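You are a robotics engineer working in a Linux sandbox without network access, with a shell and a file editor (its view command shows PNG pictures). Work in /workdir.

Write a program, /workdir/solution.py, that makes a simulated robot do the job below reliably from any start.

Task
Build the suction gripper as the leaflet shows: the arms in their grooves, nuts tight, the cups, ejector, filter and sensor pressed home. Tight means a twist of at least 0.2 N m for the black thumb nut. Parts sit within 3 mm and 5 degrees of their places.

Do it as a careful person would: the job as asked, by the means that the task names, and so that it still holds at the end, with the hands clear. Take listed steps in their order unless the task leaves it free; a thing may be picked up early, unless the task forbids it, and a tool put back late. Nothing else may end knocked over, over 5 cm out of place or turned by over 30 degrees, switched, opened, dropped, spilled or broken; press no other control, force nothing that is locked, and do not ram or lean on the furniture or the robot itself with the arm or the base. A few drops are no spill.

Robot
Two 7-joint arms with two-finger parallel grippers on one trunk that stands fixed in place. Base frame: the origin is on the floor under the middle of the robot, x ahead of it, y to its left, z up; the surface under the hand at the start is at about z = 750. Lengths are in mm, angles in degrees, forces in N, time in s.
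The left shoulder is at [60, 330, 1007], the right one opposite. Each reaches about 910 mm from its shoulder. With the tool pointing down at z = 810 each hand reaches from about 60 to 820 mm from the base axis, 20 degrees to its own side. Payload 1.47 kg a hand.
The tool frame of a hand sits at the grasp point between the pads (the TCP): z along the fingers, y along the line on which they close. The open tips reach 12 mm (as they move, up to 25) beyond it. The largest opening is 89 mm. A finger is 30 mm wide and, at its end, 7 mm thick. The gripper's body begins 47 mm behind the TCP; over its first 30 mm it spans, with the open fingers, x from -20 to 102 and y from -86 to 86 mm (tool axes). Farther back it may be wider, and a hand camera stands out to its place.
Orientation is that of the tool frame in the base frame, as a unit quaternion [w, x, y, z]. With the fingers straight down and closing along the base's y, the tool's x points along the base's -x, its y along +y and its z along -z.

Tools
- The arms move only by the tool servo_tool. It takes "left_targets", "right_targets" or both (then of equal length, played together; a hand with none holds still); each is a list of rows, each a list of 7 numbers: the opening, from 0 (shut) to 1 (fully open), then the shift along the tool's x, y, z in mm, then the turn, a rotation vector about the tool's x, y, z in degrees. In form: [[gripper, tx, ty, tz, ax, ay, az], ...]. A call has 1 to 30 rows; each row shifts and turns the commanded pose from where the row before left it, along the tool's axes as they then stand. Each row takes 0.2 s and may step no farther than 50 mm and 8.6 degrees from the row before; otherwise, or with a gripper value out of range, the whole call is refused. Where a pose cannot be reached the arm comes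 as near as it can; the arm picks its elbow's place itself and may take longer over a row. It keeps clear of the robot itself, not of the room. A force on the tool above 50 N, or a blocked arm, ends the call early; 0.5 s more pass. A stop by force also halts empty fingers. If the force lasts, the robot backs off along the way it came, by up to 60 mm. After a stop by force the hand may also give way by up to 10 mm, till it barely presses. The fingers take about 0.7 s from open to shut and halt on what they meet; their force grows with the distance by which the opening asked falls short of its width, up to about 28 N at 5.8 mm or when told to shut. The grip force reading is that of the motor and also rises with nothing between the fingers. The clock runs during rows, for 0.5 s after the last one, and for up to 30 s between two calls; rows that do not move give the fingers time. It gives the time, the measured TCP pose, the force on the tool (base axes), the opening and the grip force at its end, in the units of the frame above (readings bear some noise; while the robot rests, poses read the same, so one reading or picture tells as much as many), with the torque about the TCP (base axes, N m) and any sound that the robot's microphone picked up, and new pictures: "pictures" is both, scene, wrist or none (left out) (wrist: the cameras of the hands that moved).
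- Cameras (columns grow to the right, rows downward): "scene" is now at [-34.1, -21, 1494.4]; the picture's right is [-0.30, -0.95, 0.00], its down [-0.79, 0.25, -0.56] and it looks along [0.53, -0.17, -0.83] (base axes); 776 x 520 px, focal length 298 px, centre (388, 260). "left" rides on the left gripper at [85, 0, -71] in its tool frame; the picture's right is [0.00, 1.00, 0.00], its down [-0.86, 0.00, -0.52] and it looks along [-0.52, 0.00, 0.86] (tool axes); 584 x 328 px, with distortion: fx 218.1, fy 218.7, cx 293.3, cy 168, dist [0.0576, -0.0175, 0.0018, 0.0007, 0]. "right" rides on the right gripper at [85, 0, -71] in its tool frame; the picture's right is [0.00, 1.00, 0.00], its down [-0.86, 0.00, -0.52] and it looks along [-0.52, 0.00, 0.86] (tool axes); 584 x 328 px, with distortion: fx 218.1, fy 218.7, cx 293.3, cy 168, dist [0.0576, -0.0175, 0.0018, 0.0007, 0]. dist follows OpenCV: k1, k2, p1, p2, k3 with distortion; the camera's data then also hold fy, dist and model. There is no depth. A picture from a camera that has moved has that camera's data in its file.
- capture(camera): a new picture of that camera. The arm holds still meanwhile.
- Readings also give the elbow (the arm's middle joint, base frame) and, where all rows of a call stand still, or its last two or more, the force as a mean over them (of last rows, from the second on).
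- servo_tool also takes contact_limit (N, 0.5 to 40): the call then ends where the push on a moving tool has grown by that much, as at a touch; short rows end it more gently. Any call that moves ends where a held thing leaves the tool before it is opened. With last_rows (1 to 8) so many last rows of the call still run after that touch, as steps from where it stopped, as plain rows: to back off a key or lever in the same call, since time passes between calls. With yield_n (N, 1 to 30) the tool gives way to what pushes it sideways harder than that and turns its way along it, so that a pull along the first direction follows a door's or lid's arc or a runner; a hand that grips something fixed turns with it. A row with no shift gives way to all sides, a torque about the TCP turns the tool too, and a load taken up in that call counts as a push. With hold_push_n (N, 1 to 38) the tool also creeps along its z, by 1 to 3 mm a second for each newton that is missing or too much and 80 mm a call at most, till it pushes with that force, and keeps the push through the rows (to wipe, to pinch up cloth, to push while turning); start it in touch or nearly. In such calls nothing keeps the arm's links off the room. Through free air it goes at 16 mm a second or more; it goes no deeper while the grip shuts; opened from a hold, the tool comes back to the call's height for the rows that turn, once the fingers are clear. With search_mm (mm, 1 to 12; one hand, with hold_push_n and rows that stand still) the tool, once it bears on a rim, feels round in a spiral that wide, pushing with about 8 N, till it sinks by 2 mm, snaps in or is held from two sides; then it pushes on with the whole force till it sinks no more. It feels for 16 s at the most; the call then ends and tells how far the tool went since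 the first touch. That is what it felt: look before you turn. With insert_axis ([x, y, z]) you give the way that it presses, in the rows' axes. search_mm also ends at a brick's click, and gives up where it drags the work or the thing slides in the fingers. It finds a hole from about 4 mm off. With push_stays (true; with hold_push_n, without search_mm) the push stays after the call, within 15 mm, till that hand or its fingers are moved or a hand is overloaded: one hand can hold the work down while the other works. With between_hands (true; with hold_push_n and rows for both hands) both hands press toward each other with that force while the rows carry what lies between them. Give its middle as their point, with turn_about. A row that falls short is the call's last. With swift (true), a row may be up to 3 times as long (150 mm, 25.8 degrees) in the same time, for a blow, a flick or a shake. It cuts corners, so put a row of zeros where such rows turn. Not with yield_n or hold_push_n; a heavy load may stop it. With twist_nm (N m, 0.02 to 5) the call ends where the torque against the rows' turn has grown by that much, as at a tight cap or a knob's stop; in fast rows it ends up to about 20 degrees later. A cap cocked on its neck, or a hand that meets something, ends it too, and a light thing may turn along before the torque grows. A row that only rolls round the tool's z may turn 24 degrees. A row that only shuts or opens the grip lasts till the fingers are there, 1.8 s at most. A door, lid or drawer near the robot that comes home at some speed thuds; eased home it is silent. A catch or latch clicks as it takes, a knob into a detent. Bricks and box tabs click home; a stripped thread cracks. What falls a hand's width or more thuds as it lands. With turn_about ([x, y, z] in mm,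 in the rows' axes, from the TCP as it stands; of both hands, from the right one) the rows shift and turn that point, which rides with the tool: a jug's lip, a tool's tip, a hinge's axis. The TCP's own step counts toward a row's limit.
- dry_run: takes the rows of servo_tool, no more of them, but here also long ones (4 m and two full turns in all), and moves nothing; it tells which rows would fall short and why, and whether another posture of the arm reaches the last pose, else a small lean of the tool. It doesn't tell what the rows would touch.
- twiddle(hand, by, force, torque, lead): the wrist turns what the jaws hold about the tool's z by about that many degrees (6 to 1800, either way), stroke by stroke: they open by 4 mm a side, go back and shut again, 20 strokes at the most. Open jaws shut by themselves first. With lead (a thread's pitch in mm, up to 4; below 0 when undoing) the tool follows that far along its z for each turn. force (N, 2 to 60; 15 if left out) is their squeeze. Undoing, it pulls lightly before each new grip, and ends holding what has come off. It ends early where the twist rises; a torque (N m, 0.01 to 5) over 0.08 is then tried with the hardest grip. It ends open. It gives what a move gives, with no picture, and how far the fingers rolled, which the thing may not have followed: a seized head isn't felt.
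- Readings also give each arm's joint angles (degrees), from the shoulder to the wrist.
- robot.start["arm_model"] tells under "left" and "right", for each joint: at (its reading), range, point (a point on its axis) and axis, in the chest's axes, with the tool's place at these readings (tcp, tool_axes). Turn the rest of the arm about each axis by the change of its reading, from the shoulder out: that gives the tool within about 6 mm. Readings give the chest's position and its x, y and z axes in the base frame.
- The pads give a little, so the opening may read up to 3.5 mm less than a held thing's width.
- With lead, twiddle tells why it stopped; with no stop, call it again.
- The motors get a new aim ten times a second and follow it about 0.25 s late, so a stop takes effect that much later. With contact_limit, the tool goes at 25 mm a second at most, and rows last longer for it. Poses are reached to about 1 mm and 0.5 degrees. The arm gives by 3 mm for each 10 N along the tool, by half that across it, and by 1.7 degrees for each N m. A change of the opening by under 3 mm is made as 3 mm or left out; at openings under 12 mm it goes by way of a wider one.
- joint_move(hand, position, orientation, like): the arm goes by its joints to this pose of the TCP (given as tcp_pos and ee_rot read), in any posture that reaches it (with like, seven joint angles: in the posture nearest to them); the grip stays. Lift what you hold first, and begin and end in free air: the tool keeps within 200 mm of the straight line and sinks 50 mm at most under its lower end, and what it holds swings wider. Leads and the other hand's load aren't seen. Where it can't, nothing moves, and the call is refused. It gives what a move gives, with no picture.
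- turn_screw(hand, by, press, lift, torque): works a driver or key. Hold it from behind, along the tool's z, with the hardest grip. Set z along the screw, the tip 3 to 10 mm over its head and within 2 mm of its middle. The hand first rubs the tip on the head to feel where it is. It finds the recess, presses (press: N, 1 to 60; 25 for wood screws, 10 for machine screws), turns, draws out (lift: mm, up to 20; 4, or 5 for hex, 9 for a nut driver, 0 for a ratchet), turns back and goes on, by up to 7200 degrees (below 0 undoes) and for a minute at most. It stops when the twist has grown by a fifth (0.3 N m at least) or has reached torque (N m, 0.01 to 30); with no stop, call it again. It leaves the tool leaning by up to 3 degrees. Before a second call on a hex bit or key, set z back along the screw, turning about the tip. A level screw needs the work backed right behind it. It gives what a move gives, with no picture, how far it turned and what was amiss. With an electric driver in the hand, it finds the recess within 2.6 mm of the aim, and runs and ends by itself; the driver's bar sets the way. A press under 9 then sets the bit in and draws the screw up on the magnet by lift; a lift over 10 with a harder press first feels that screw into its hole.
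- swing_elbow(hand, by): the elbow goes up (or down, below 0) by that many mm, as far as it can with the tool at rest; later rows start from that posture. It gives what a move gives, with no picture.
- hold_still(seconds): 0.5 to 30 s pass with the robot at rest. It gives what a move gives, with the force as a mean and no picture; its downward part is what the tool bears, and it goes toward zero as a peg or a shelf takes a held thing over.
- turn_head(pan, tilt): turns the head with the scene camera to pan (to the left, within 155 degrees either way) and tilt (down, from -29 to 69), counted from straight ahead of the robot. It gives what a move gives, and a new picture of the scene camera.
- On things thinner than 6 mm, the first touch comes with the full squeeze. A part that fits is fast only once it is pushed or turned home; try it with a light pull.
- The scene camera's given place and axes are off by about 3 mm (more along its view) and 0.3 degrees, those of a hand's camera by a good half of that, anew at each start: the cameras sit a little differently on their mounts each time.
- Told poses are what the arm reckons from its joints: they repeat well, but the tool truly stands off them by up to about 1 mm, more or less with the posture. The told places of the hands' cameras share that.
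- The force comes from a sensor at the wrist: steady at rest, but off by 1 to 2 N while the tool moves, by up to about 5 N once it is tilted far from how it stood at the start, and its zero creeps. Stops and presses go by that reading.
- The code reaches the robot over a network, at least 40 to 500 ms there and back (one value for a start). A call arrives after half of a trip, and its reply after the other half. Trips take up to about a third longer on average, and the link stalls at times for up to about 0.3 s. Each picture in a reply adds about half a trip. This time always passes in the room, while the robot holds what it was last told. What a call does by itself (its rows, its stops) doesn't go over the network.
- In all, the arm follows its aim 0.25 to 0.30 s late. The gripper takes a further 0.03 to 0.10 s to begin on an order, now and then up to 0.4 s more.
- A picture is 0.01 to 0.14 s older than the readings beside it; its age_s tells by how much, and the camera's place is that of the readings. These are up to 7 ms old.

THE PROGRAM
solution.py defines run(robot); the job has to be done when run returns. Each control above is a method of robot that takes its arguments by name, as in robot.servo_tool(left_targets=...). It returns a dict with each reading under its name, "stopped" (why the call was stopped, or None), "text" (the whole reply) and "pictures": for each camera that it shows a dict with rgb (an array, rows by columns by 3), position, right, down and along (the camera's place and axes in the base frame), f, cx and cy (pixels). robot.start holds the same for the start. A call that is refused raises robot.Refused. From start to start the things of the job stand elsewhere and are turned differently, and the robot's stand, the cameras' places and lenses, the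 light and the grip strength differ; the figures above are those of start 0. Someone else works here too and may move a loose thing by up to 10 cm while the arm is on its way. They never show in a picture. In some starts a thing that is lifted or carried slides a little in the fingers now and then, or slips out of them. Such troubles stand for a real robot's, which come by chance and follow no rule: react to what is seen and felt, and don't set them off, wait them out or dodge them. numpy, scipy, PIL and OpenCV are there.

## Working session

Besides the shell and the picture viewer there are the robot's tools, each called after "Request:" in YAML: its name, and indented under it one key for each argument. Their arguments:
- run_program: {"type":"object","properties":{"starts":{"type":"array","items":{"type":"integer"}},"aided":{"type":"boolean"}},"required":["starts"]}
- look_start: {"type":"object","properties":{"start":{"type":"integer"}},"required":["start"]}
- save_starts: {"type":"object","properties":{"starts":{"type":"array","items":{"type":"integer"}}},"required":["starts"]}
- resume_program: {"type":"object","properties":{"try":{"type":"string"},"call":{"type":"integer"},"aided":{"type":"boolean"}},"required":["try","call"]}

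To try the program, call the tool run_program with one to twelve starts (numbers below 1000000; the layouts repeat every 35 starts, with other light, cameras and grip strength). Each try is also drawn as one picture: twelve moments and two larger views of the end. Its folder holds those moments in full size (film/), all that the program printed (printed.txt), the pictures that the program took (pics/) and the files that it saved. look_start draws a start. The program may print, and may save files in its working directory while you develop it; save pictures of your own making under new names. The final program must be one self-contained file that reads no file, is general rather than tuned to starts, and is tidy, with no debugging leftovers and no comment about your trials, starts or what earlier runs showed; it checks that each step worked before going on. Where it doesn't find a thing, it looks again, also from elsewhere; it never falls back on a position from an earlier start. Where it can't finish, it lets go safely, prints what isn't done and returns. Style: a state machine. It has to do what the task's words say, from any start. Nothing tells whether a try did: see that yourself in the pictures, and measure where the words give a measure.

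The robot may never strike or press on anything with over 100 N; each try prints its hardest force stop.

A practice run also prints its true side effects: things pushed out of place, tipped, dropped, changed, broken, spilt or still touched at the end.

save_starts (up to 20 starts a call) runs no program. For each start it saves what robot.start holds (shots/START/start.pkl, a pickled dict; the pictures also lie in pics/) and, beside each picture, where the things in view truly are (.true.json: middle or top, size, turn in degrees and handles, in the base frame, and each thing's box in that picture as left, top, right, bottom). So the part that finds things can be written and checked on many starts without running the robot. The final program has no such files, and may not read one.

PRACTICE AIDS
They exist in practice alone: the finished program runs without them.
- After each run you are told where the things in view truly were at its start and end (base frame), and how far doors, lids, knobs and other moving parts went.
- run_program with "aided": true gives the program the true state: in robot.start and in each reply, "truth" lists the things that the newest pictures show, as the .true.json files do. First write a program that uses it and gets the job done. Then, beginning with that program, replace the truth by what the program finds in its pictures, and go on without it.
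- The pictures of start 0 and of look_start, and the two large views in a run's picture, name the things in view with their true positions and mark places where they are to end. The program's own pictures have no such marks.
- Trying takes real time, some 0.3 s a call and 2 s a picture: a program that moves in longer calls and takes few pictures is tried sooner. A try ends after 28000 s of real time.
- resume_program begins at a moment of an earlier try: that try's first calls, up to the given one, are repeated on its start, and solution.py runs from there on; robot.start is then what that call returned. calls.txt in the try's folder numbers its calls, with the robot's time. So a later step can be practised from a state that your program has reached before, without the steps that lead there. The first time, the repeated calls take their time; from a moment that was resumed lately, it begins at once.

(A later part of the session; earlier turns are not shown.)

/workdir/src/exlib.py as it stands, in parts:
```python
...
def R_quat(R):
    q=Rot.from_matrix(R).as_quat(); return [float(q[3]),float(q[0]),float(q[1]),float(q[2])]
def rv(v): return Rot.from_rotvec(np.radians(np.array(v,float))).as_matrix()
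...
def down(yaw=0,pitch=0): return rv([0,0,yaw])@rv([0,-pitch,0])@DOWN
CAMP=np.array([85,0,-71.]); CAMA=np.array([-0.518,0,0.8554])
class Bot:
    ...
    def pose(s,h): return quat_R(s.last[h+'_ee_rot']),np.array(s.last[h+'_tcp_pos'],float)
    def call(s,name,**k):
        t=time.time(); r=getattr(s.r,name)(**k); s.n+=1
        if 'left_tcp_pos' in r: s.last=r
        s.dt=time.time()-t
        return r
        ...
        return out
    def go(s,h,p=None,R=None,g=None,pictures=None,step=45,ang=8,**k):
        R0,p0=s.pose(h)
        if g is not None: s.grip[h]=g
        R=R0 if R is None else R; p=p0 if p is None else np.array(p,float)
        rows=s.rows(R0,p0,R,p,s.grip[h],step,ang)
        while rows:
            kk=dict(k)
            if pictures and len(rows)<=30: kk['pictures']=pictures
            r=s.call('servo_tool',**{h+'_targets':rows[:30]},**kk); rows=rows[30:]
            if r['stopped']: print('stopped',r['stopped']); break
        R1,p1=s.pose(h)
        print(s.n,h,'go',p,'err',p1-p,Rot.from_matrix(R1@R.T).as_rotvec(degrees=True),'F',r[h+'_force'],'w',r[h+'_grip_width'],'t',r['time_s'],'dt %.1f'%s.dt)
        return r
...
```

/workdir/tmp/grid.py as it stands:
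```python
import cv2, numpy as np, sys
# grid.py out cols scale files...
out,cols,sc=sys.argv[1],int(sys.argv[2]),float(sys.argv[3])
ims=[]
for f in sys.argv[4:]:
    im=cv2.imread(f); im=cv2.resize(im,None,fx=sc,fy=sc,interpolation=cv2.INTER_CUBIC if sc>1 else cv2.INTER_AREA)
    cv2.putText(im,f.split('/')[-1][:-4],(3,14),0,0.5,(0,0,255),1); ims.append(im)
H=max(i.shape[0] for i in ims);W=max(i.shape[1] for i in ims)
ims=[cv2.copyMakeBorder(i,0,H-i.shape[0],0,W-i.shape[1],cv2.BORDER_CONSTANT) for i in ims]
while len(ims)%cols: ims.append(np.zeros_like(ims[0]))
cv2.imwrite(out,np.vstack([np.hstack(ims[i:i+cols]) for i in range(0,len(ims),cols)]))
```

View /workdir/tmp/g.png

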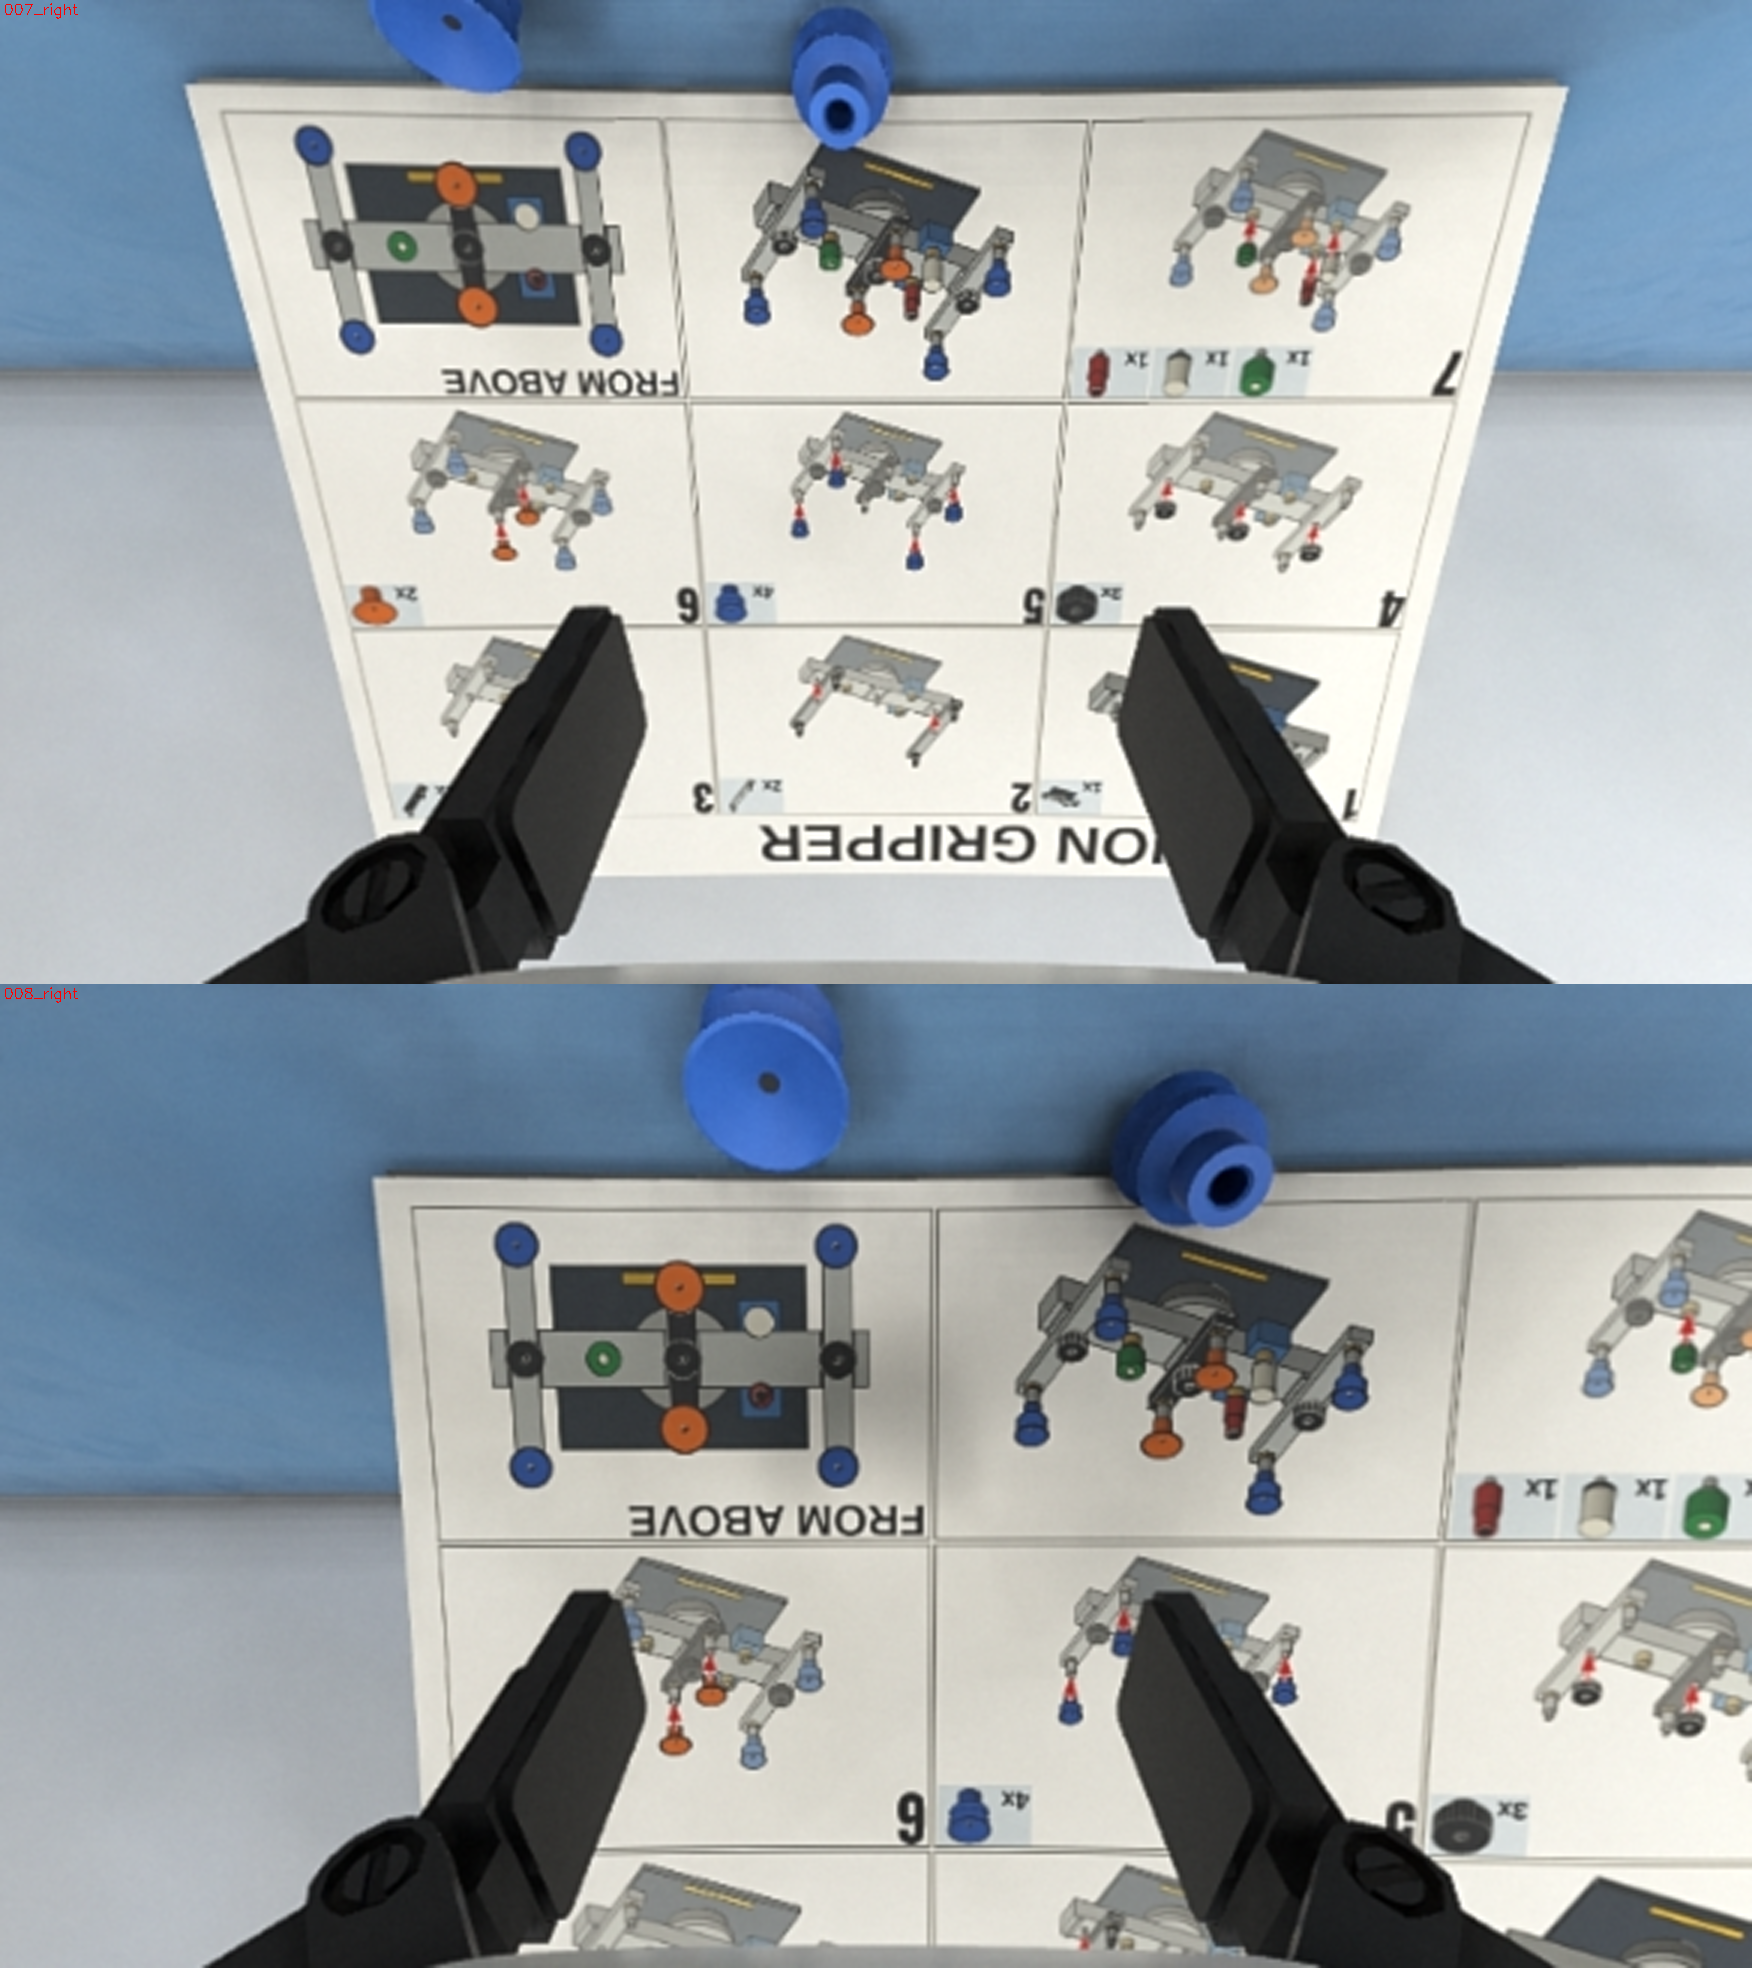

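View /workdir/tmp/g2.png

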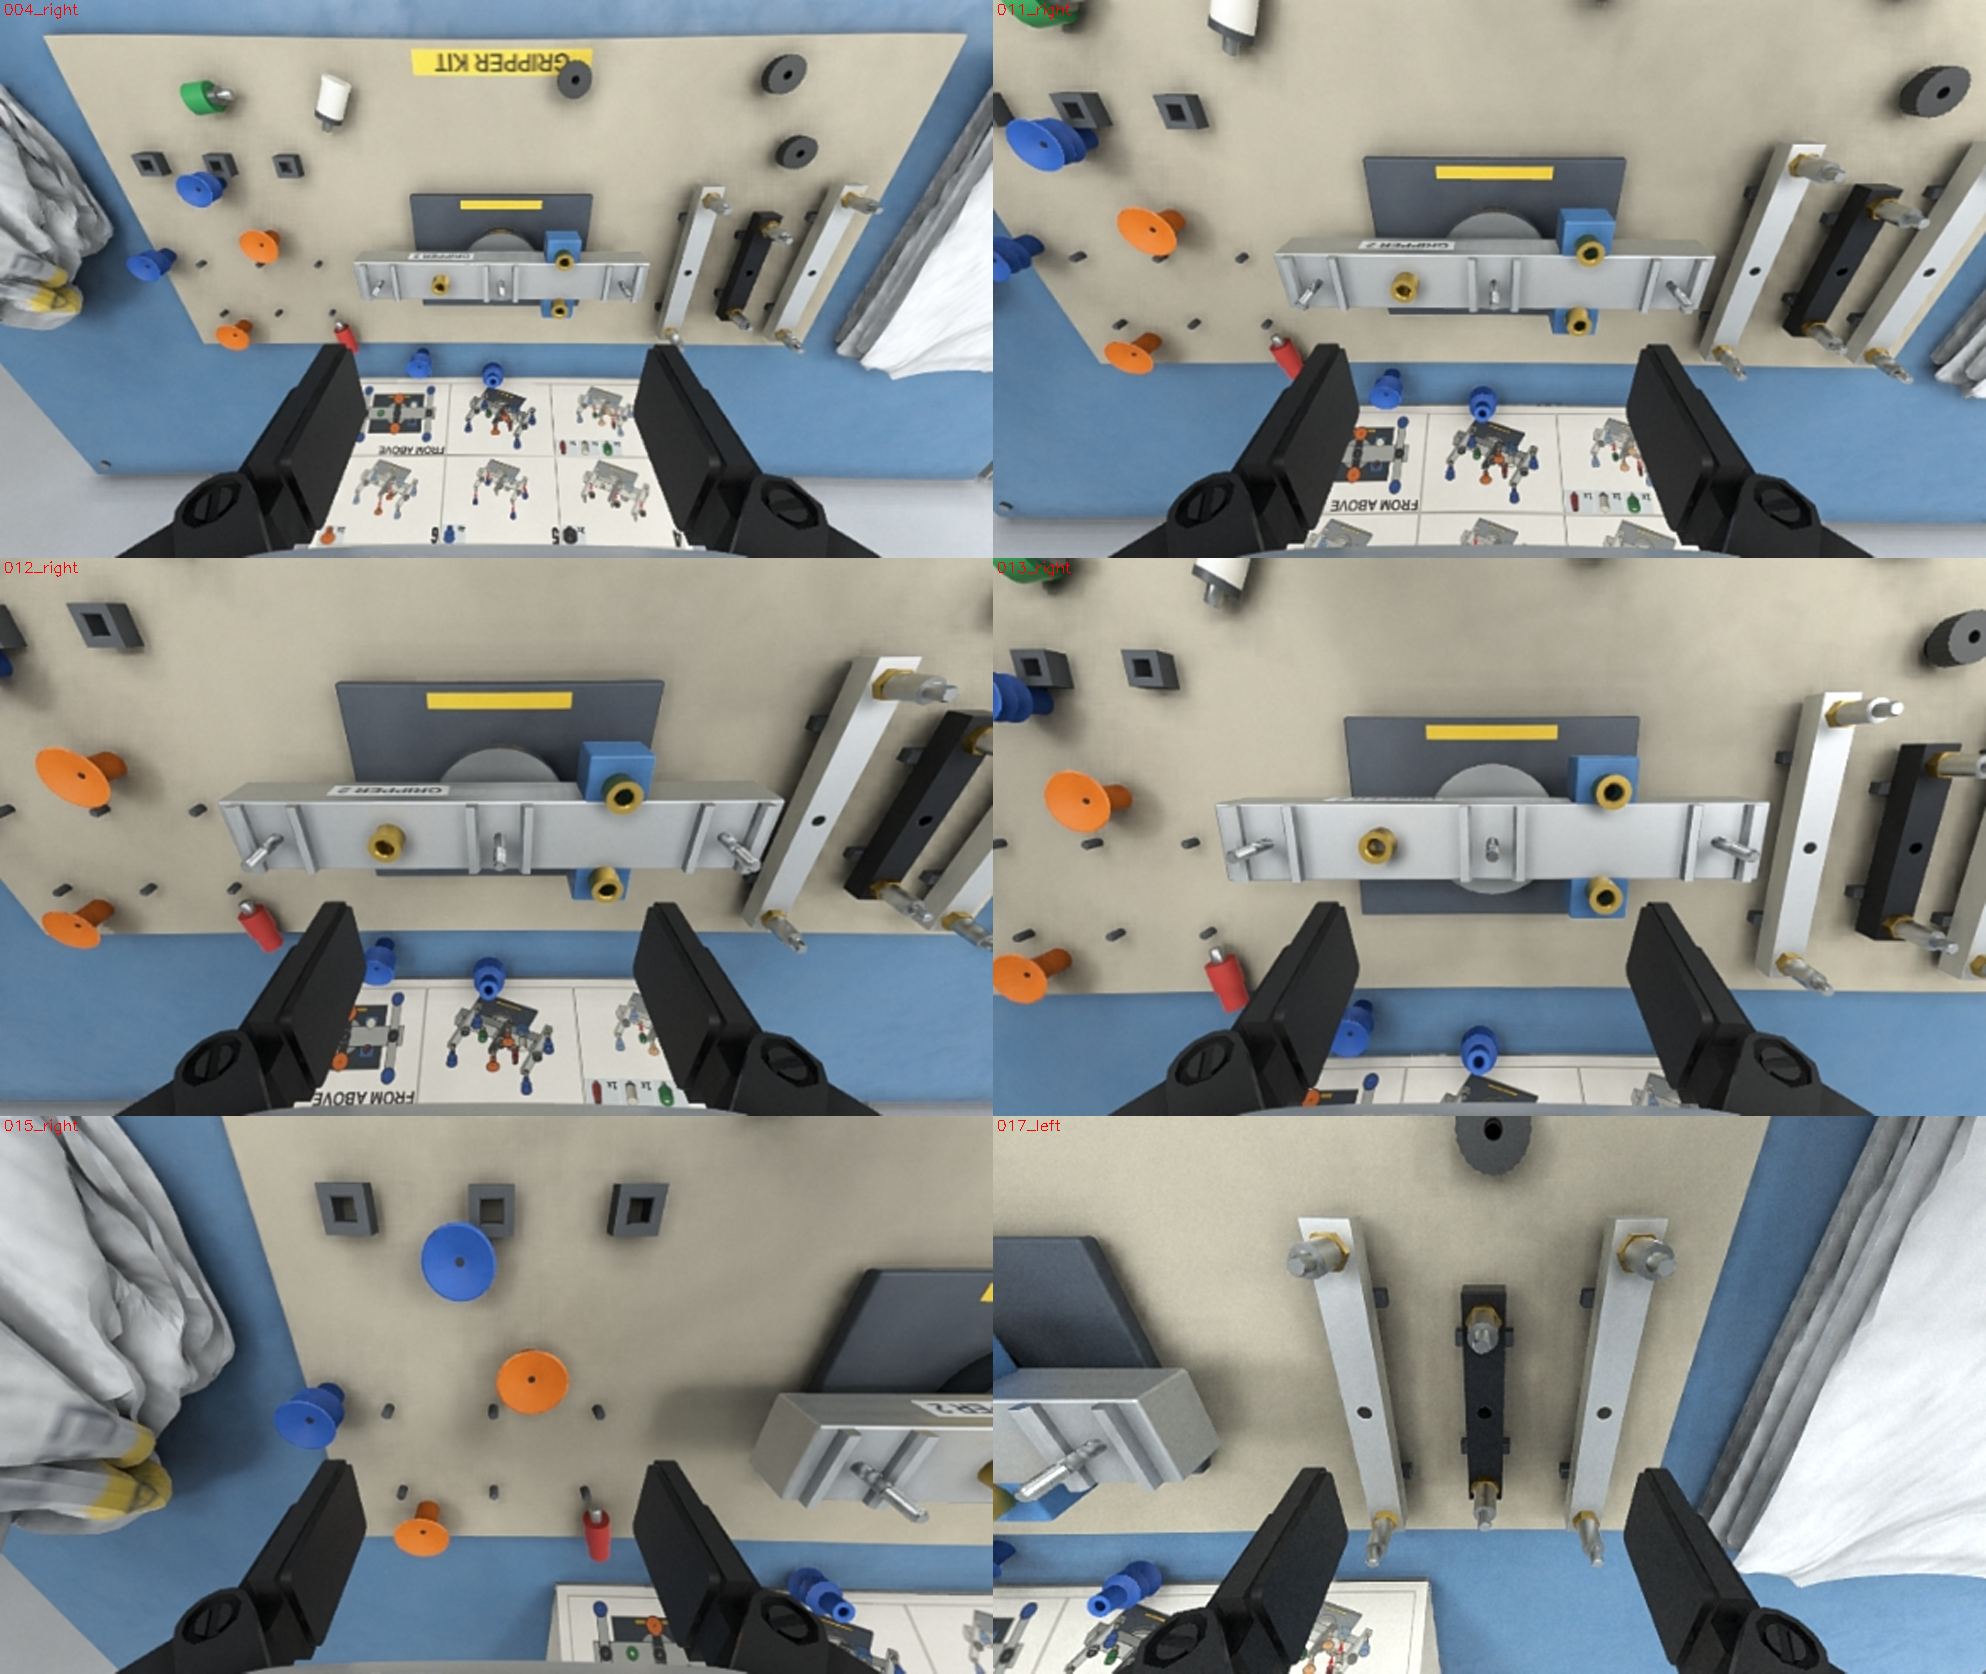

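```bash
cd /workdir
python3 - <<'E'
import pickle, numpy as np
from scipy.spatial.transform import Rotation as Rot
np.set_printoptions(precision=2,suppress=True,linewidth=150)
for s in (0,1,25):
  d=pickle.load(open(f'shots/{s}/start.pkl','rb'))
  for h in ('left','right'):
    m=d['arm_model'][h]
    R=np.eye(3);t=np.zeros(3);P=[];A=[]
    for q,p,a in zip(m['at'],m['point'],m['axis']):
        p=np.array(p);a=np.array(a)
        P.append(R@p+t);A.append(R@a)
        Ri=Rot.from_rotvec(-np.radians(q)*a/np.linalg.norm(a)).as_matrix()
        t=R@(p-Ri@p)+t; R=R@Ri
    print(s,h,np.array(P).tolist().__class__ and np.round(P,1).tolist(),np.round(A,2).tolist(),R@m['tcp']+t,np.round(R@np.array(m['tool_axes']).T,3).tolist(), m['range'] if s==1 else '')
E
```

```text
0 left [[60.0, 330.0, 0.0], [60.0, 330.0, 0.0], [60.0, 329.9, 293.0], [112.5, 329.9, 293.0], [35.0, 330.0, 635.6], [35.0, 330.0, 635.6], [-40.9, 330.0, 732.6]] [[0.0, 0.0, -1.0], [0.0, 1.0, 0.0], [0.0, -0.0, -1.0], [0.0, 1.0, -0.0], [0.0, -0.0, -1.0], [0.0, 1.0, -0.0], [0.0, -0.0, -1.0]] [-40.95 330.   882.3 ] [[-1.0, -0.0, -0.0], [0.0, -1.0, 0.0], [-0.0, 0.0, 1.0]] 
0 right [[60.0, -330.0, 0.0], [60.0, -330.0, 0.0], [60.0, -330.0, 293.0], [112.5, -330.0, 293.0], [35.0, -330.0, 635.5], [35.0, -330.0, 635.5], [-41.1, -329.9, 732.5]] [[0.0, 0.0, 1.0], [0.0, 1.0, 0.0], [0.0, 0.0, 1.0], [-0.0, 1.0, -0.0], [0.0, 0.0, 1.0], [-0.0, 1.0, -0.0], [0.0, 0.0, 1.0]] [ -40.98 -329.95  882.3 ] [[-1.0, 0.0, 0.0], [-0.0, -1.0, 0.0], [0.0, 0.0, 1.0]] 
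1 left [[60.0, 330.0, 0.0], [60.0, 330.0, 0.0], [60.1, 330.0, 293.0], [112.5, 330.0, 293.0], [35.1, 330.0, 635.5], [35.1, 330.0, 635.5], [-40.9, 330.0, 732.5]] [[0.0, 0.0, -1.0], [-0.0, 1.0, 0.0], [-0.0, 0.0, -1.0], [-0.0, 1.0, 0.0], [-0.0, -0.0, -1.0], [-0.0, 1.0, -0.0], [-0.0, -0.0, -1.0]] [-40.93 330.1  882.29] [[-1.0, -0.0, 0.0], [0.0, -1.0, 0.0], [0.0, 0.0, 1.0]] [[-175.0, 175.0], [-116.0, 118.0], [-175.0, 175.0], [-3.0, 181.0], [-175.0, 175.0], [-95.0, 178.0], [-175.0, 175.0]]
1 right [[60.0, -330.0, 0.0], [60.0, -330.0, 0.0], [60.0, -330.0, 293.0], [112.5, -329.9, 293.0], [35.1, -330.1, 635.5], [35.1, -330.1, 635.5], [-40.9, -330.0, 732.5]] [[0.0, 0.0, 1.0], [-0.0, 1.0, 0.0], [0.0, -0.0, 1.0], [-0.0, 1.0, 0.0], [0.0, -0.0, 1.0], [-0.0, 1.0, 0.0], [0.0, -0.0, 1.0]] [ -40.9  -329.96  882.35] [[-1.0, 0.0, 0.0], [-0.0, -1.0, -0.0], [0.0, -0.0, 1.0]] [[-175.0, 175.0], [-116.0, 118.0], [-175.0, 175.0], [-3.0, 181.0], [-175.0, 175.0], [-95.0, 178.0], [-175.0, 175.0]]
25 left [[60.0, 330.0, 0.0], [60.0, 330.0, 0.0], [60.0, 330.0, 293.0], [112.5, 330.0, 293.0], [35.0, 330.0, 635.5], [35.0, 330.0, 635.5], [-41.0, 330.0, 732.4]] [[0.0, 0.0, -1.0], [-0.0, 1.0, 0.0], [0.0, 0.0, -1.0], [-0.0, 1.0, -0.0], [0.0, 0.0, -1.0], [-0.0, 1.0, -0.0], [0.0, -0.0, -1.0]] [-40.89 330.01 882.25] [[-1.0, 0.0, -0.0], [-0.0, -1.0, 0.0], [-0.0, 0.0, 1.0]] 
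25 right [[60.0, -330.0, 0.0], [60.0, -330.0, 0.0], [60.0, -330.0, 293.0], [112.5, -330.0, 293.0], [35.1, -330.0, 635.5], [35.1, -330.0, 635.5], [-40.8, -330.0, 732.5]] [[0.0, 0.0, 1.0], [-0.0, 1.0, 0.0], [-0.0, 0.0, 1.0], [-0.0, 1.0, -0.0], [0.0, 0.0, 1.0], [-0.0, 1.0, -0.0], [0.0, 0.0, 1.0]] [ -40.83 -329.93  882.29] [[-1.0, 0.0, 0.0], [-0.0, -1.0, 0.0], [0.0, 0.0, 1.0]] 
```

```bash
cd /workdir; cat >> src/exlib.py <<'E'
def unit(v):
    v=np.asarray(v,float); return v/np.maximum(np.linalg.norm(v,axis=-1,keepdims=True),1e-12)
SH={'left':np.array([60,330,1007.]),'right':np.array([60,-330,1007.])}
SG={'left':np.array([-1,1,-1,1,-1,1,-1.]),'right':np.ones(7)}
E_=np.array([52.5,0,293.]);F_=np.array([-77.5,0,342.5]);T_=np.array([-76,0,246.8]);R0_=np.diag([-1.,-1,1])
LO=np.array([-175,-116,-175,-3,-175,-95,-175.]);HI=np.array([175,118,175,181,175,178,175.])
def Ry(a):
    c,s=np.cos(a),np.sin(a);o=np.zeros(np.shape(a)+(3,3));o[...,0,0]=c;o[...,2,2]=c;o[...,0,2]=s;o[...,2,0]=-s;o[...,1,1]=1;return o
def Rz(a):
    c,s=np.cos(a),np.sin(a);o=np.zeros(np.shape(a)+(3,3));o[...,0,0]=c;o[...,1,1]=c;o[...,0,1]=-s;o[...,1,0]=s;o[...,2,2]=1;return o
def fk(h,q):
    q=np.radians(np.array(q)*SG[h])
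    R3=Rz(q[...,0])@Ry(q[...,1])@Rz(q[...,2]);R4=R3@Ry(q[...,3]);R6=R4@Rz(q[...,4])@Ry(q[...,5])
    el=SH[h]+R3@E_;W=el+R4@F_
    return R6@Rz(q[...,6])@R0_,W+R6@T_,el,W
def ik(h,R,p,sw=0.,flip=1):
    R=np.asarray(R);p=np.asarray(p,float);z=R[...,2];C=p-T_[2]*z-SH[h]
    a=unit(C)+np.array([0,0,-.3]);le,lf=np.linalg.norm(E_),np.linalg.norm(F_);ae,af=np.arctan2(E_[0],E_[2]),np.arctan2(F_[0],F_[2])
    for i in range(14):
        y6=unit(np.cross(a,z))*flip;x6=np.cross(y6,z);W=C+76*x6
        d=np.linalg.norm(W,axis=-1);v=W/d[...,None]
        q4=np.arccos(np.clip((d*d-le*le-lf*lf)/(2*le*lf),-1,1))+ae-af
        v3=E_+Ry(q4)@F_;av=np.arctan2(v3[...,0],v3[...,2])
        y0=unit(np.cross([0,0,1.],v));y3=np.cos(np.radians(sw))*y0+np.sin(np.radians(sw))*np.cross(v,y0)
        R3=np.stack([np.cross(y3,v),y3,v],-1)@Ry(-av);R4=R3@Ry(q4);a=R4[...,2]
    R6=np.stack([x6,y6,z],-1);M=np.swapaxes(R4,-1,-2)@R6;N=np.swapaxes(R6,-1,-2)@R@R0_
    q5=np.arctan2(-M[...,0,1],M[...,1,1]);q6=np.arctan2(-M[...,2,0],M[...,2,2]);q7=np.arctan2(N[...,1,0],N[...,0,0])
    sg=np.where(R3[...,1,1]*0+(R3[...,0,2]*v[...,0]+R3[...,1,2]*v[...,1])>=0,1.,-1.)
    q2=sg*np.arccos(np.clip(R3[...,2,2],-1,1));q1=np.arctan2(sg*R3[...,1,2],sg*R3[...,0,2]);q3=np.arctan2(sg*R3[...,2,1],-sg*R3[...,2,0])
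    q=np.degrees(np.stack([q1,q2,q3,q4,q5,q6,q7],-1))*SG[h]
    return q,le+lf-d,np.linalg.norm(fk(h,q)[1]-p,axis=-1)
def best_ik(h,R,p):
    best=None
    for flip in (1,-1):
      for sw in (0,15,-15,30,-30,45,-45):
        q,m,e=ik(h,R,p,sw,flip)
        if m<4 or e>1 or (q<LO+6).any() or (q>HI-6).any(): continue
        c=abs(sw)+(flip<0)*50+max(0,15-abs(q[5]))*5
        if best is None or c<best[0]: best=(c,q)
    return None if best is None else best[1]
def jm(b,h,p,R):
    q=best_ik(h,R,p)
    if q is None: print('no ik',h,p); return None
    t=b.last['time_s']
    try: r=b.call('joint_move',hand=h,position=list(map(float,p)),orientation=R_quat(R),like=list(map(float,q)))
    except b.r.Refused as e: print('refused',e); return None
    R1,p1=b.pose(h)
    print(b.n,h,'jm',np.array(p),'err',p1-p,Rot.from_matrix(R1@R.T).as_rotvec(degrees=True),'dq',np.array(r[h+'_joint angles'])-q,'T %.1f dt %.1f'%(r['time_s']-t,b.dt),r['stopped'])
    return r
def snap(b,h,tag):
    r=b.r.capture(camera=h);b.n+=1
    d=dict(r['pictures'][h]);d['cam']=h;d['truth']=r.get('truth')
    for k in('left','right'): d[k]=b.pose(k)+(b.last[k+'_grip_width'],)
    pickle.dump(d,open(f'{tag}.pkl','wb'))
def view(tgt,dist,az,el,roll=0):
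    "tool pose whose camera looks at tgt along azimuth az, el below the horizon"
    R=down(az,90-el-31.2)
    R=rv(R@CAMA*roll)@R
    return np.array(tgt,float)-R@CAMA*dist-R@CAMP,R
E
cat > tmp/t.py <<'E'
exec(open('src/exlib.py').read())
d=pickle.load(open('shots/1/start.pkl','rb'))
for h in SH: print(fk(h,d[h+'_joint angles'])[:3],d[h+'_tcp_pos'],d[h+'_elbow'])
for p,R in [([640,-120,850],down(0)),([640,-120,850],down(180)),([640,-120,850],down(90,30)),([450,-120,800],down(0,45)),([450,-120,800],down(90,45)),([450,-120,800],down(180,45)),([768,-55,880],down(0,20))]:
    for h in SH: print(h,p,ik(h,R,p),best_ik(h,R,p))
E
python3 tmp/t.py
```

```text
(array([[-1.,  0., -0.],
       [ 0.,  1.,  0.],
       [ 0.,  0., -1.]]), array([ 383.  ,   79.87, 1130.22]), array([  52.75,  337.9 , 1304.47])) [383.3, 79.8, 1130.3] [53.1, 338.1, 1304.0]
(array([[-1., -0.,  0.],
       [-0.,  1., -0.],
       [-0., -0., -1.]]), array([ 321.32, -634.02, 1051.51]), array([  40.35, -311.81, 1303.46])) [320.9, -633.9, 1051.2] [40.1, -312.0, 1303.2]
left [640, -120, 850] (array([  37.81,   72.07,   -0.  ,   22.91,   -0.  ,   85.02, -142.19]), np.float64(-15.371469577515995), np.float64(15.371469577516027)) None
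right [640, -120, 850] (array([  19.9 ,   34.96,    0.  ,   87.81,    0.  ,   57.23, -160.1 ]), np.float64(100.57398622022993), np.float64(1.2710574864626038e-13)) [  19.9    34.96    0.     87.81    0.     57.23 -160.1 ]
left [640, -120, 850] (array([37.81, 72.07, -0.  , 22.91, -0.  , 85.02, 37.81]), np.float64(-15.371469577515995), np.float64(15.371469577516027)) None
right [640, -120, 850] (array([19.9 , 34.96,  0.  , 87.81,  0.  , 57.23, 19.9 ]), np.float64(100.57398622022993), np.float64(1.2710574864626038e-13)) [19.9  34.96  0.   87.81  0.   57.23 19.9 ]
left [640, -120, 850] (array([ 45.17,  73.49,  -0.  ,  22.91, -21.39, 104.83, -46.45]), np.float64(-100.34291391528916), np.float64(100.34291391528913)) None
right [640, -120, 850] (array([11.37, 32.25,  0.  , 96.58, 38.65, 51.71, 76.71]), np.float64(128.52828296132202), np.float64(4.315378523460046e-08)) [11.37 32.25  0.   96.58 38.65 51.71 76.71]
left [450, -120, 800] (array([ 57.6 ,  30.15,  -0.  , 113.34, -78.99,  37.46, -55.68]), np.float64(190.1751947241932), np.float64(9.500112976122236e-05)) [ 57.6   30.15  -0.   113.34 -78.99  37.46 -55.68]
right [450, -120, 800] (array([  32.87,    7.01,    0.  ,  146.5 , -119.4 ,   26.13,  -33.33]), np.float64(338.57038401257165), np.float64(0.0003553261915379724)) [  32.87    7.01    0.    146.5  -119.4    26.13  -33.33]
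left [450, -120, 800] (array([ 59.1 ,  78.83,  -0.  ,  22.91, -24.  , 116.75, -34.27]), np.float64(-27.350405334163156), np.float64(27.350405334163128)) None
right [450, -120, 800] (array([ 12.65,  13.29,   0.  , 138.33,  73.85,  45.91,  40.21]), np.float64(299.2996852173371), np.float64(2.485572733716643e-06)) [ 12.65  13.29   0.   138.33  73.85  45.91  40.21]
left [450, -120, 800] (array([ 37.42,  79.11,  -0.  ,  22.91,  27.99, 113.7 ,  40.47]), np.float64(-10.566768580968642), np.float64(10.566768580968384)) None
right [450, -120, 800] (array([20.32, 42.14,  0.  , 88.21, 14.23, 92.72, 15.36]), np.float64(101.76254624527803), np.float64(3.709223642789641e-12)) [20.32 42.14  0.   88.21 14.23 92.72 15.36]
left [768, -55, 880] (array([  31.26,   72.64,   -0.  ,   22.91,  -11.07,   67.55, -146.03]), np.float64(-16.593852323453916), np.float64(16.593852323454197)) None
right [768, -55, 880] (array([  23.07,   51.94,    0.  ,   60.2 ,  -10.11,   49.79, -151.62]), np.float64(33.81229130415636), np.float64(2.2991356035413977e-10)) [  23.07   51.94    0.     60.2   -10.11   49.79 -151.62]
```

```bash
cd /workdir; cat > tmp/ex2.py <<'E'
def run(robot):
    b=Bot(robot)
    T=np.array([450,-100,1050.])
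    jm(b,'right',T,down(180))
    for i in range(2):
        r=b.call('servo_tool',right_targets=[[1,0,0,0,0,0,0]]*3); print('zero',r['right_tcp_pos'],r['right_ee_rot'])
    for d in (0.5,0.5,0.5,-0.5,-0.5,-0.5,2,-2):
        r=b.call('servo_tool',right_targets=[[1,0,d,0,0,0,0]]); print('y',d,r['right_tcp_pos'],r['right_ee_rot'],r['time_s'],b.dt)
    p,R=view(T+[0,0,70],260,-90,0,0); jm(b,'left',p,R)
    snap(b,'left','g_side')
    jm(b,'right',T,down(90))
    for g in (1,0.5,0.25,0):
        b.go('right',g=g); snap(b,'left',f'g_back{g}'); snap(b,'right',f'g_own{g}')
    b.go('right',g=.25)
    jm(b,'right',T,down(180));snap(b,'left','g_side25')
    jm(b,'right',T,down(-90));snap(b,'left','g_front25')
    b.go('right',g=1)
    jm(b,'left',[350,400,1050],down(-30))
    B=np.array([640,-120,830.])
    k=0
    for dy,az,el,dist in [(0,0,60,200),(0,0,30,230),(0,180,75,200),(0,180,50,200),(0,90,60,230),(0,90,30,260),(-60,-90,70,190),(-90,0,45,150),(-90,180,80,150),(0,0,50,150),(70,0,50,150),(70,180,80,150),(60,90,50,160),(0,20,15,260)]:
        p,R=view(B+[0,dy,0],dist,az,el)
        b.go('right',b.pose('right')[1]*[1,1,0]+[-30,0,1000])
        if jm(b,'right',p*[1,1,0]+[0,0,1000],R):
            b.go('right',p,R); snap(b,'right',f'body{k}')
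        k+=1
E
cat src/exlib.py tmp/ex2.py > solution.py
```

```text
(no output)
```

Request:
run_program:
  starts: [8]

```text
start 8: the program ran to its end; ended at 111 s after 86 calls; force stops 0; side effects: none; picture: runs/005_start8/film.png
truly, at the start (base frame, mm): long silver arm middle [655.0, 200.0, 788.0], turned -90.0 degrees; short black arm middle [655.0, 138.0, 788.0], turned -90.0 degrees; long silver arm middle [655.0, 76.0, 788.0], turned -90.0 degrees; black thumb nut middle [537.0, 142.0, 767.0], turned 74.0 degrees; blue bellows cup middle [792.0, -222.0, 766.0], turned 87.0 degrees; blue bellows cup middle [816.0, -130.0, 771.0], turned -38.0 degrees; black thumb nut middle [478.0, -60.0, 767.0], turned -131.0 degrees; orange flat cup middle [740.0, -429.0, 770.0], turned -166.0 degrees; orange flat cup middle [625.0, -362.0, 770.0], turned 120.0 degrees; black thumb nut middle [477.0, 107.0, 767.0], turned 5.0 degrees; blue bellows cup middle [567.0, -395.0, 774.0], turned 10.0 degrees; blue bellows cup middle [646.0, -477.0, 774.0], turned 163.0 degrees; red ejector middle [752.0, -309.0, 767.0], turned 11.0 degrees; white filter middle [499.0, -266.0, 769.0], turned 0.0 degrees; green vacuum sensor middle [493.0, -362.0, 770.0], turned 97.0 degrees; gripper body middle [640.0, -120.0, 805.0], turned -90.0 degrees
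truly, at the end (base frame, mm): long silver arm middle [655.0, 200.0, 788.0], turned -90.0 degrees; short black arm middle [655.0, 138.0, 788.0], turned -90.0 degrees; long silver arm middle [655.0, 76.0, 788.0], turned -90.0 degrees; black thumb nut middle [537.0, 142.0, 767.0], turned 74.0 degrees; blue bellows cup middle [792.0, -222.0, 766.0], turned 87.0 degrees; blue bellows cup middle [816.0, -130.0, 771.0], turned -38.0 degrees; black thumb nut middle [478.0, -60.0, 767.0], turned -131.0 degrees; orange flat cup middle [740.0, -429.0, 770.0], turned -166.0 degrees; orange flat cup middle [625.0, -362.0, 770.0], turned 120.0 degrees; black thumb nut middle [477.0, 107.0, 767.0], turned 5.0 degrees; blue bellows cup middle [567.0, -395.0, 774.0], turned 10.0 degrees; blue bellows cup middle [646.0, -477.0, 774.0], turned 163.0 degrees; red ejector middle [752.0, -309.0, 767.0], turned 11.0 degrees; green vacuum sensor middle [493.0, -362.0, 770.0], turned 97.0 degrees; gripper body middle [640.0, -120.0, 805.0], turned -90.0 degrees; gripper kitting board middle [610.0, -120.0, 760.0], turned -90.0 degrees
   1000.  ] err [ 0.18 -0.3   0.1 ] [0.23 0.02 0.03] dq [-4.01  0.02  4.3   0.07 -0.84 -0.08  0.52] T 2.6 dt 2.8 None
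61 right go [ 633.42 -210.    887.4 ] err [ 0.28 -0.6  -0.4 ] [ 0.01  0.02 -0.11] F [0.1, 0.1, -0.2] w 88.8 t 72.2 dt 1.4
63 right go [ 603.7 -210.6 1000. ] err [-0.8  1.2 -0.1] [-0.24  0.    0.09] F [0.3, 0.0, -0.3] w 88.8 t 73.5 dt 1.5
64 right jm [ 612.47 -210.   1000.  ] err [0.43 0.2  0.3 ] [-0.13 -0.12  0.09] dq [ 3.95  0.01 -4.   -0.05  0.19 -0.04 -0.3 ] T 4.3 dt 4.4 None
65 right go [ 612.47 -210.    880.79] err [-0.37  0.2   0.71] [ 0.29  0.11 -0.3 ] F [0.4, 0.2, 0.4] w 88.8 t 79.0 dt 1.7
67 right go [ 582.1 -209.8 1000. ] err [-0.5  0.2 -1.4] [0.   0.11 0.  ] F [0.0, -0.1, -0.3] w 88.8 t 80.3 dt 1.2
68 right jm [ 638.45 -120.   1000.  ] err [ 0.35 -0.1   0.3 ] [-0.24 -0.15  0.1 ] dq [-3.23  0.02  4.1  -0.07 -1.91  0.02  0.89] T 4.3 dt 4.3 None
69 right go [ 638.45 -120.    887.75] err [-0.85  0.6  -0.55] [-0.12  0.2   0.11] F [0.2, 0.2, -0.2] w 88.8 t 85.9 dt 2.1
71 right go [ 607.6 -119.4 1000. ] err [-0.3 -0.8 -0.4] [0.11 0.   0.01] F [0.0, 0.0, -0.6] w 88.8 t 87.2 dt 1.3
72 right jm [ 638.45  -50.   1000.  ] err [-0.15  0.6   0.1 ] [-0.12  0.2   0.11] dq [-0.58  0.23  0.9  -0.46 -0.38  0.51  0.08] T 1.2 dt 1.3 None
73 right go [638.45 -50.   887.75] err [0.65 0.1  0.05] [-0.01 -0.03  0.11] F [0.2, 0.0, -0.1] w 88.8 t 89.7 dt 1.3
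75 right go [ 609.1  -49.9 1000. ] err [-0.1 -0.3 -1.2] [0. 0. 0.] F [0.1, 0.2, 0.0] w 88.8 t 91.8 dt 1.8
76 right jm [ 612.47  -50.   1000.  ] err [ 0.23  0.7  -0.6 ] [-0.18 -0.   -0.27] dq [ 1.34  0.23 -1.4  -0.28  0.17  0.19  0.13] T 4.5 dt 4.8 None
77 right go [612.47 -50.   880.79] err [-0.17 -0.1   1.01] [ 0.3  -0.12  0.29] F [0.3, 0.1, 0.3] w 88.8 t 97.5 dt 1.7
79 right go [ 582.3  -50.1 1000. ] err [ 0.3  0.1 -0.8] [0. 0. 0.] F [0.1, 0.0, -0.1] w 88.8 t 98.9 dt 1.3
80 right jm [ 640.    -67.98 1000.  ] err [ 0.1   0.28 -0.5 ] [0.2  0.08 0.01] dq [ 1.2   0.05 -1.9   0.01  1.24  0.12 -0.59] T 2.4 dt 2.9 None
81 right go [640.   -67.98 895.41] err [ 0.7  -0.22  1.39] [-0.04 -0.16 -0.01] F [-0.3, 0.0, 0.3] w 88.8 t 102.5 dt 1.4
83 right go [ 610.7  -68.2 1000. ] err [-0.3 -0.2 -0.8] [0. 0. 0.] F [-0.3, 0.1, 0.1] w 88.8 t 103.9 dt 1.6
84 right jm [ 507.83 -168.11 1000.  ] err [ 0.67  0.31 -0.1 ] [ 0.02 -0.06 -0.26] dq [-2.44  1.87  1.78  0.21  2.25 -1.97 -1.16] T 6.2 dt 7.0 None
85 right go [ 507.83 -168.11  904.89] err [-0.63  0.01  1.21] [-0.02 -0.22  0.21] F [-0.1, 0.2, 0.2] w 88.8 t 111.4 dt 2.0
```

```bash
cd /workdir; d=$(ls -d runs/* | tail -1); echo $d; grep -v " go " $d/printed.txt | head -50
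```

```text
runs/005_start8
1 right jm [ 450. -100. 1050.] err [ 0.3 -0.1  0.4] [0.11 0.11 0.11] dq [ 3.27  0.01 -3.2  -0.16 -0.2   0.15  0.07] T 4.2 dt 4.0 None
zero [450.1, -100.0, 1050.5] [-0.001, 1.0, 0.002, -0.001]
zero [450.1, -100.0, 1050.4] [-0.001, 1.0, 0.002, -0.001]
y 0.5 [450.1, -100.0, 1050.4] [-0.001, 1.0, 0.002, -0.001] 7.3 0.7568235397338867
y 0.5 [449.9, -101.3, 1050.2] [-0.001, 1.0, 0.002, -0.001] 8.1 0.8587517738342285
y 0.5 [449.9, -101.1, 1050.2] [-0.001, 1.0, 0.002, -0.001] 8.9 0.7024943828582764
y -0.5 [449.9, -101.1, 1050.2] [-0.001, 1.0, 0.002, -0.001] 9.7 0.7876973152160645
y -0.5 [449.9, -100.2, 1050.3] [-0.001, 1.0, 0.002, -0.001] 10.5 0.832094669342041
y -0.5 [450.0, -100.4, 1050.3] [-0.001, 1.0, 0.002, -0.001] 11.3 1.2939012050628662
y 2 [449.8, -102.3, 1050.0] [-0.001, 1.0, 0.002, -0.001] 12.1 0.7983429431915283
y -2 [450.1, -100.3, 1050.0] [-0.001, 1.0, 0.002, -0.001] 12.9 0.8282406330108643
12 left jm [ 450.     55.24 1155.94] err [-0.4   0.06 -0.24] [ 0.12  0.03 -0.11] dq [ 1.36 -0.03 -1.2   0.04 -0.33 -0.23  0.08] T 5.3 dt 5.9 None
14 right jm [ 450. -100. 1050.] err [ 0.  -0.2 -0.2] [ 0.08 -0.08 -0.16] dq [-1.63 -0.19  1.5   0.24  0.2  -0.25 -0.03] T 2.7 dt 3.0 None
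28 right jm [ 450. -100. 1050.] err [ 0.   0.2 -0.3] [0.   0.11 0.34] dq [ 0.57  0.11 -0.5  -0.06  0.    0.05 -0.23] T 2.6 dt 2.8 None
30 right jm [ 450. -100. 1050.] err [ 0.  -0.1 -0.5] [-0.16 -0.    0.08] dq [ 2.77  0.01 -2.5   0.04 -0.4  -0.05  0.17] T 2.7 dt 3.2 None
33 left jm [ 350  400 1050] err [-0.3  0.4  0.1] [-0.17 -0.19 -0.16] dq [ 0.57 -0.23 -0.6   0.14 -0.1  -0.1  -0.03] T 2.0 dt 2.4 None
35 right jm [ 623.5 -120.  1000. ] err [ 0.4 -0.3  0.1] [0.   0.18 0.  ] dq [-0.08  0.27  0.   -0.46  0.08  0.36 -0.09] T 2.9 dt 3.3 None
39 right jm [ 549.51 -120.   1000.  ] err [-0.01 -0.2  -0.3 ] [-0.22  0.2  -0.06] dq [-1.41  0.16  1.4  -0.21  0.3   0.33 -0.18] T 1.7 dt 2.5 None
43 right jm [ 629.94 -120.   1000.  ] err [ 0.56 -0.4   0.5 ] [0.11 0.1  0.02] dq [ 0.5   0.16 -0.6  -0.3   0.39  0.16 -0.32] T 4.0 dt 4.6 None
no ik right [ 673.69 -120.   1000.  ]
48 right jm [ 640.  -151.5 1000. ] err [ 0.  -0.3  0.5] [0.15 0.24 0.16] dq [ 0.56  0.05 -0.8  -0.23  0.47  0.21 -0.48] T 2.4 dt 2.5 None
52 right jm [ 640.   -236.47 1000.  ] err [0.   0.67 0.5 ] [-0.22  0.04  0.18] dq [-0.01  0.08  0.1  -0.14 -0.22  0.14  0.21] T 1.5 dt 1.7 None
56 right jm [ 640.   -184.61 1000.  ] err [ 0.   -0.19  0.2 ] [0.   0.14 0.26] dq [-1.77  0.2   2.2  -0.27 -0.85  0.2   0.28] T 3.9 dt 5.1 None
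60 right jm [ 633.42 -210.   1000.  ] err [ 0.18 -0.3   0.1 ] [0.23 0.02 0.03] dq [-4.01  0.02  4.3   0.07 -0.84 -0.08  0.52] T 2.6 dt 2.8 None
64 right jm [ 612.47 -210.   1000.  ] err [0.43 0.2  0.3 ] [-0.13 -0.12  0.09] dq [ 3.95  0.01 -4.   -0.05  0.19 -0.04 -0.3 ] T 4.3 dt 4.4 None
68 right jm [ 638.45 -120.   1000.  ] err [ 0.35 -0.1   0.3 ] [-0.24 -0.15  0.1 ] dq [-3.23  0.02  4.1  -0.07 -1.91  0.02  0.89] T 4.3 dt 4.3 None
72 right jm [ 638.45  -50.   1000.  ] err [-0.15  0.6   0.1 ] [-0.12  0.2   0.11] dq [-0.58  0.23  0.9  -0.46 -0.38  0.51  0.08] T 1.2 dt 1.3 None
76 right jm [ 612.47  -50.   1000.  ] err [ 0.23  0.7  -0.6 ] [-0.18 -0.   -0.27] dq [ 1.34  0.23 -1.4  -0.28  0.17  0.19  0.13] T 4.5 dt 4.8 None
80 right jm [ 640.    -67.98 1000.  ] err [ 0.1   0.28 -0.5 ] [0.2  0.08 0.01] dq [ 1.2   0.05 -1.9   0.01  1.24  0.12 -0.59] T 2.4 dt 2.9 None
84 right jm [ 507.83 -168.11 1000.  ] err [ 0.67  0.31 -0.1 ] [ 0.02 -0.06 -0.26] dq [-2.44  1.87  1.78  0.21  2.25 -1.97 -1.16] T 6.2 dt 7.0 None
```

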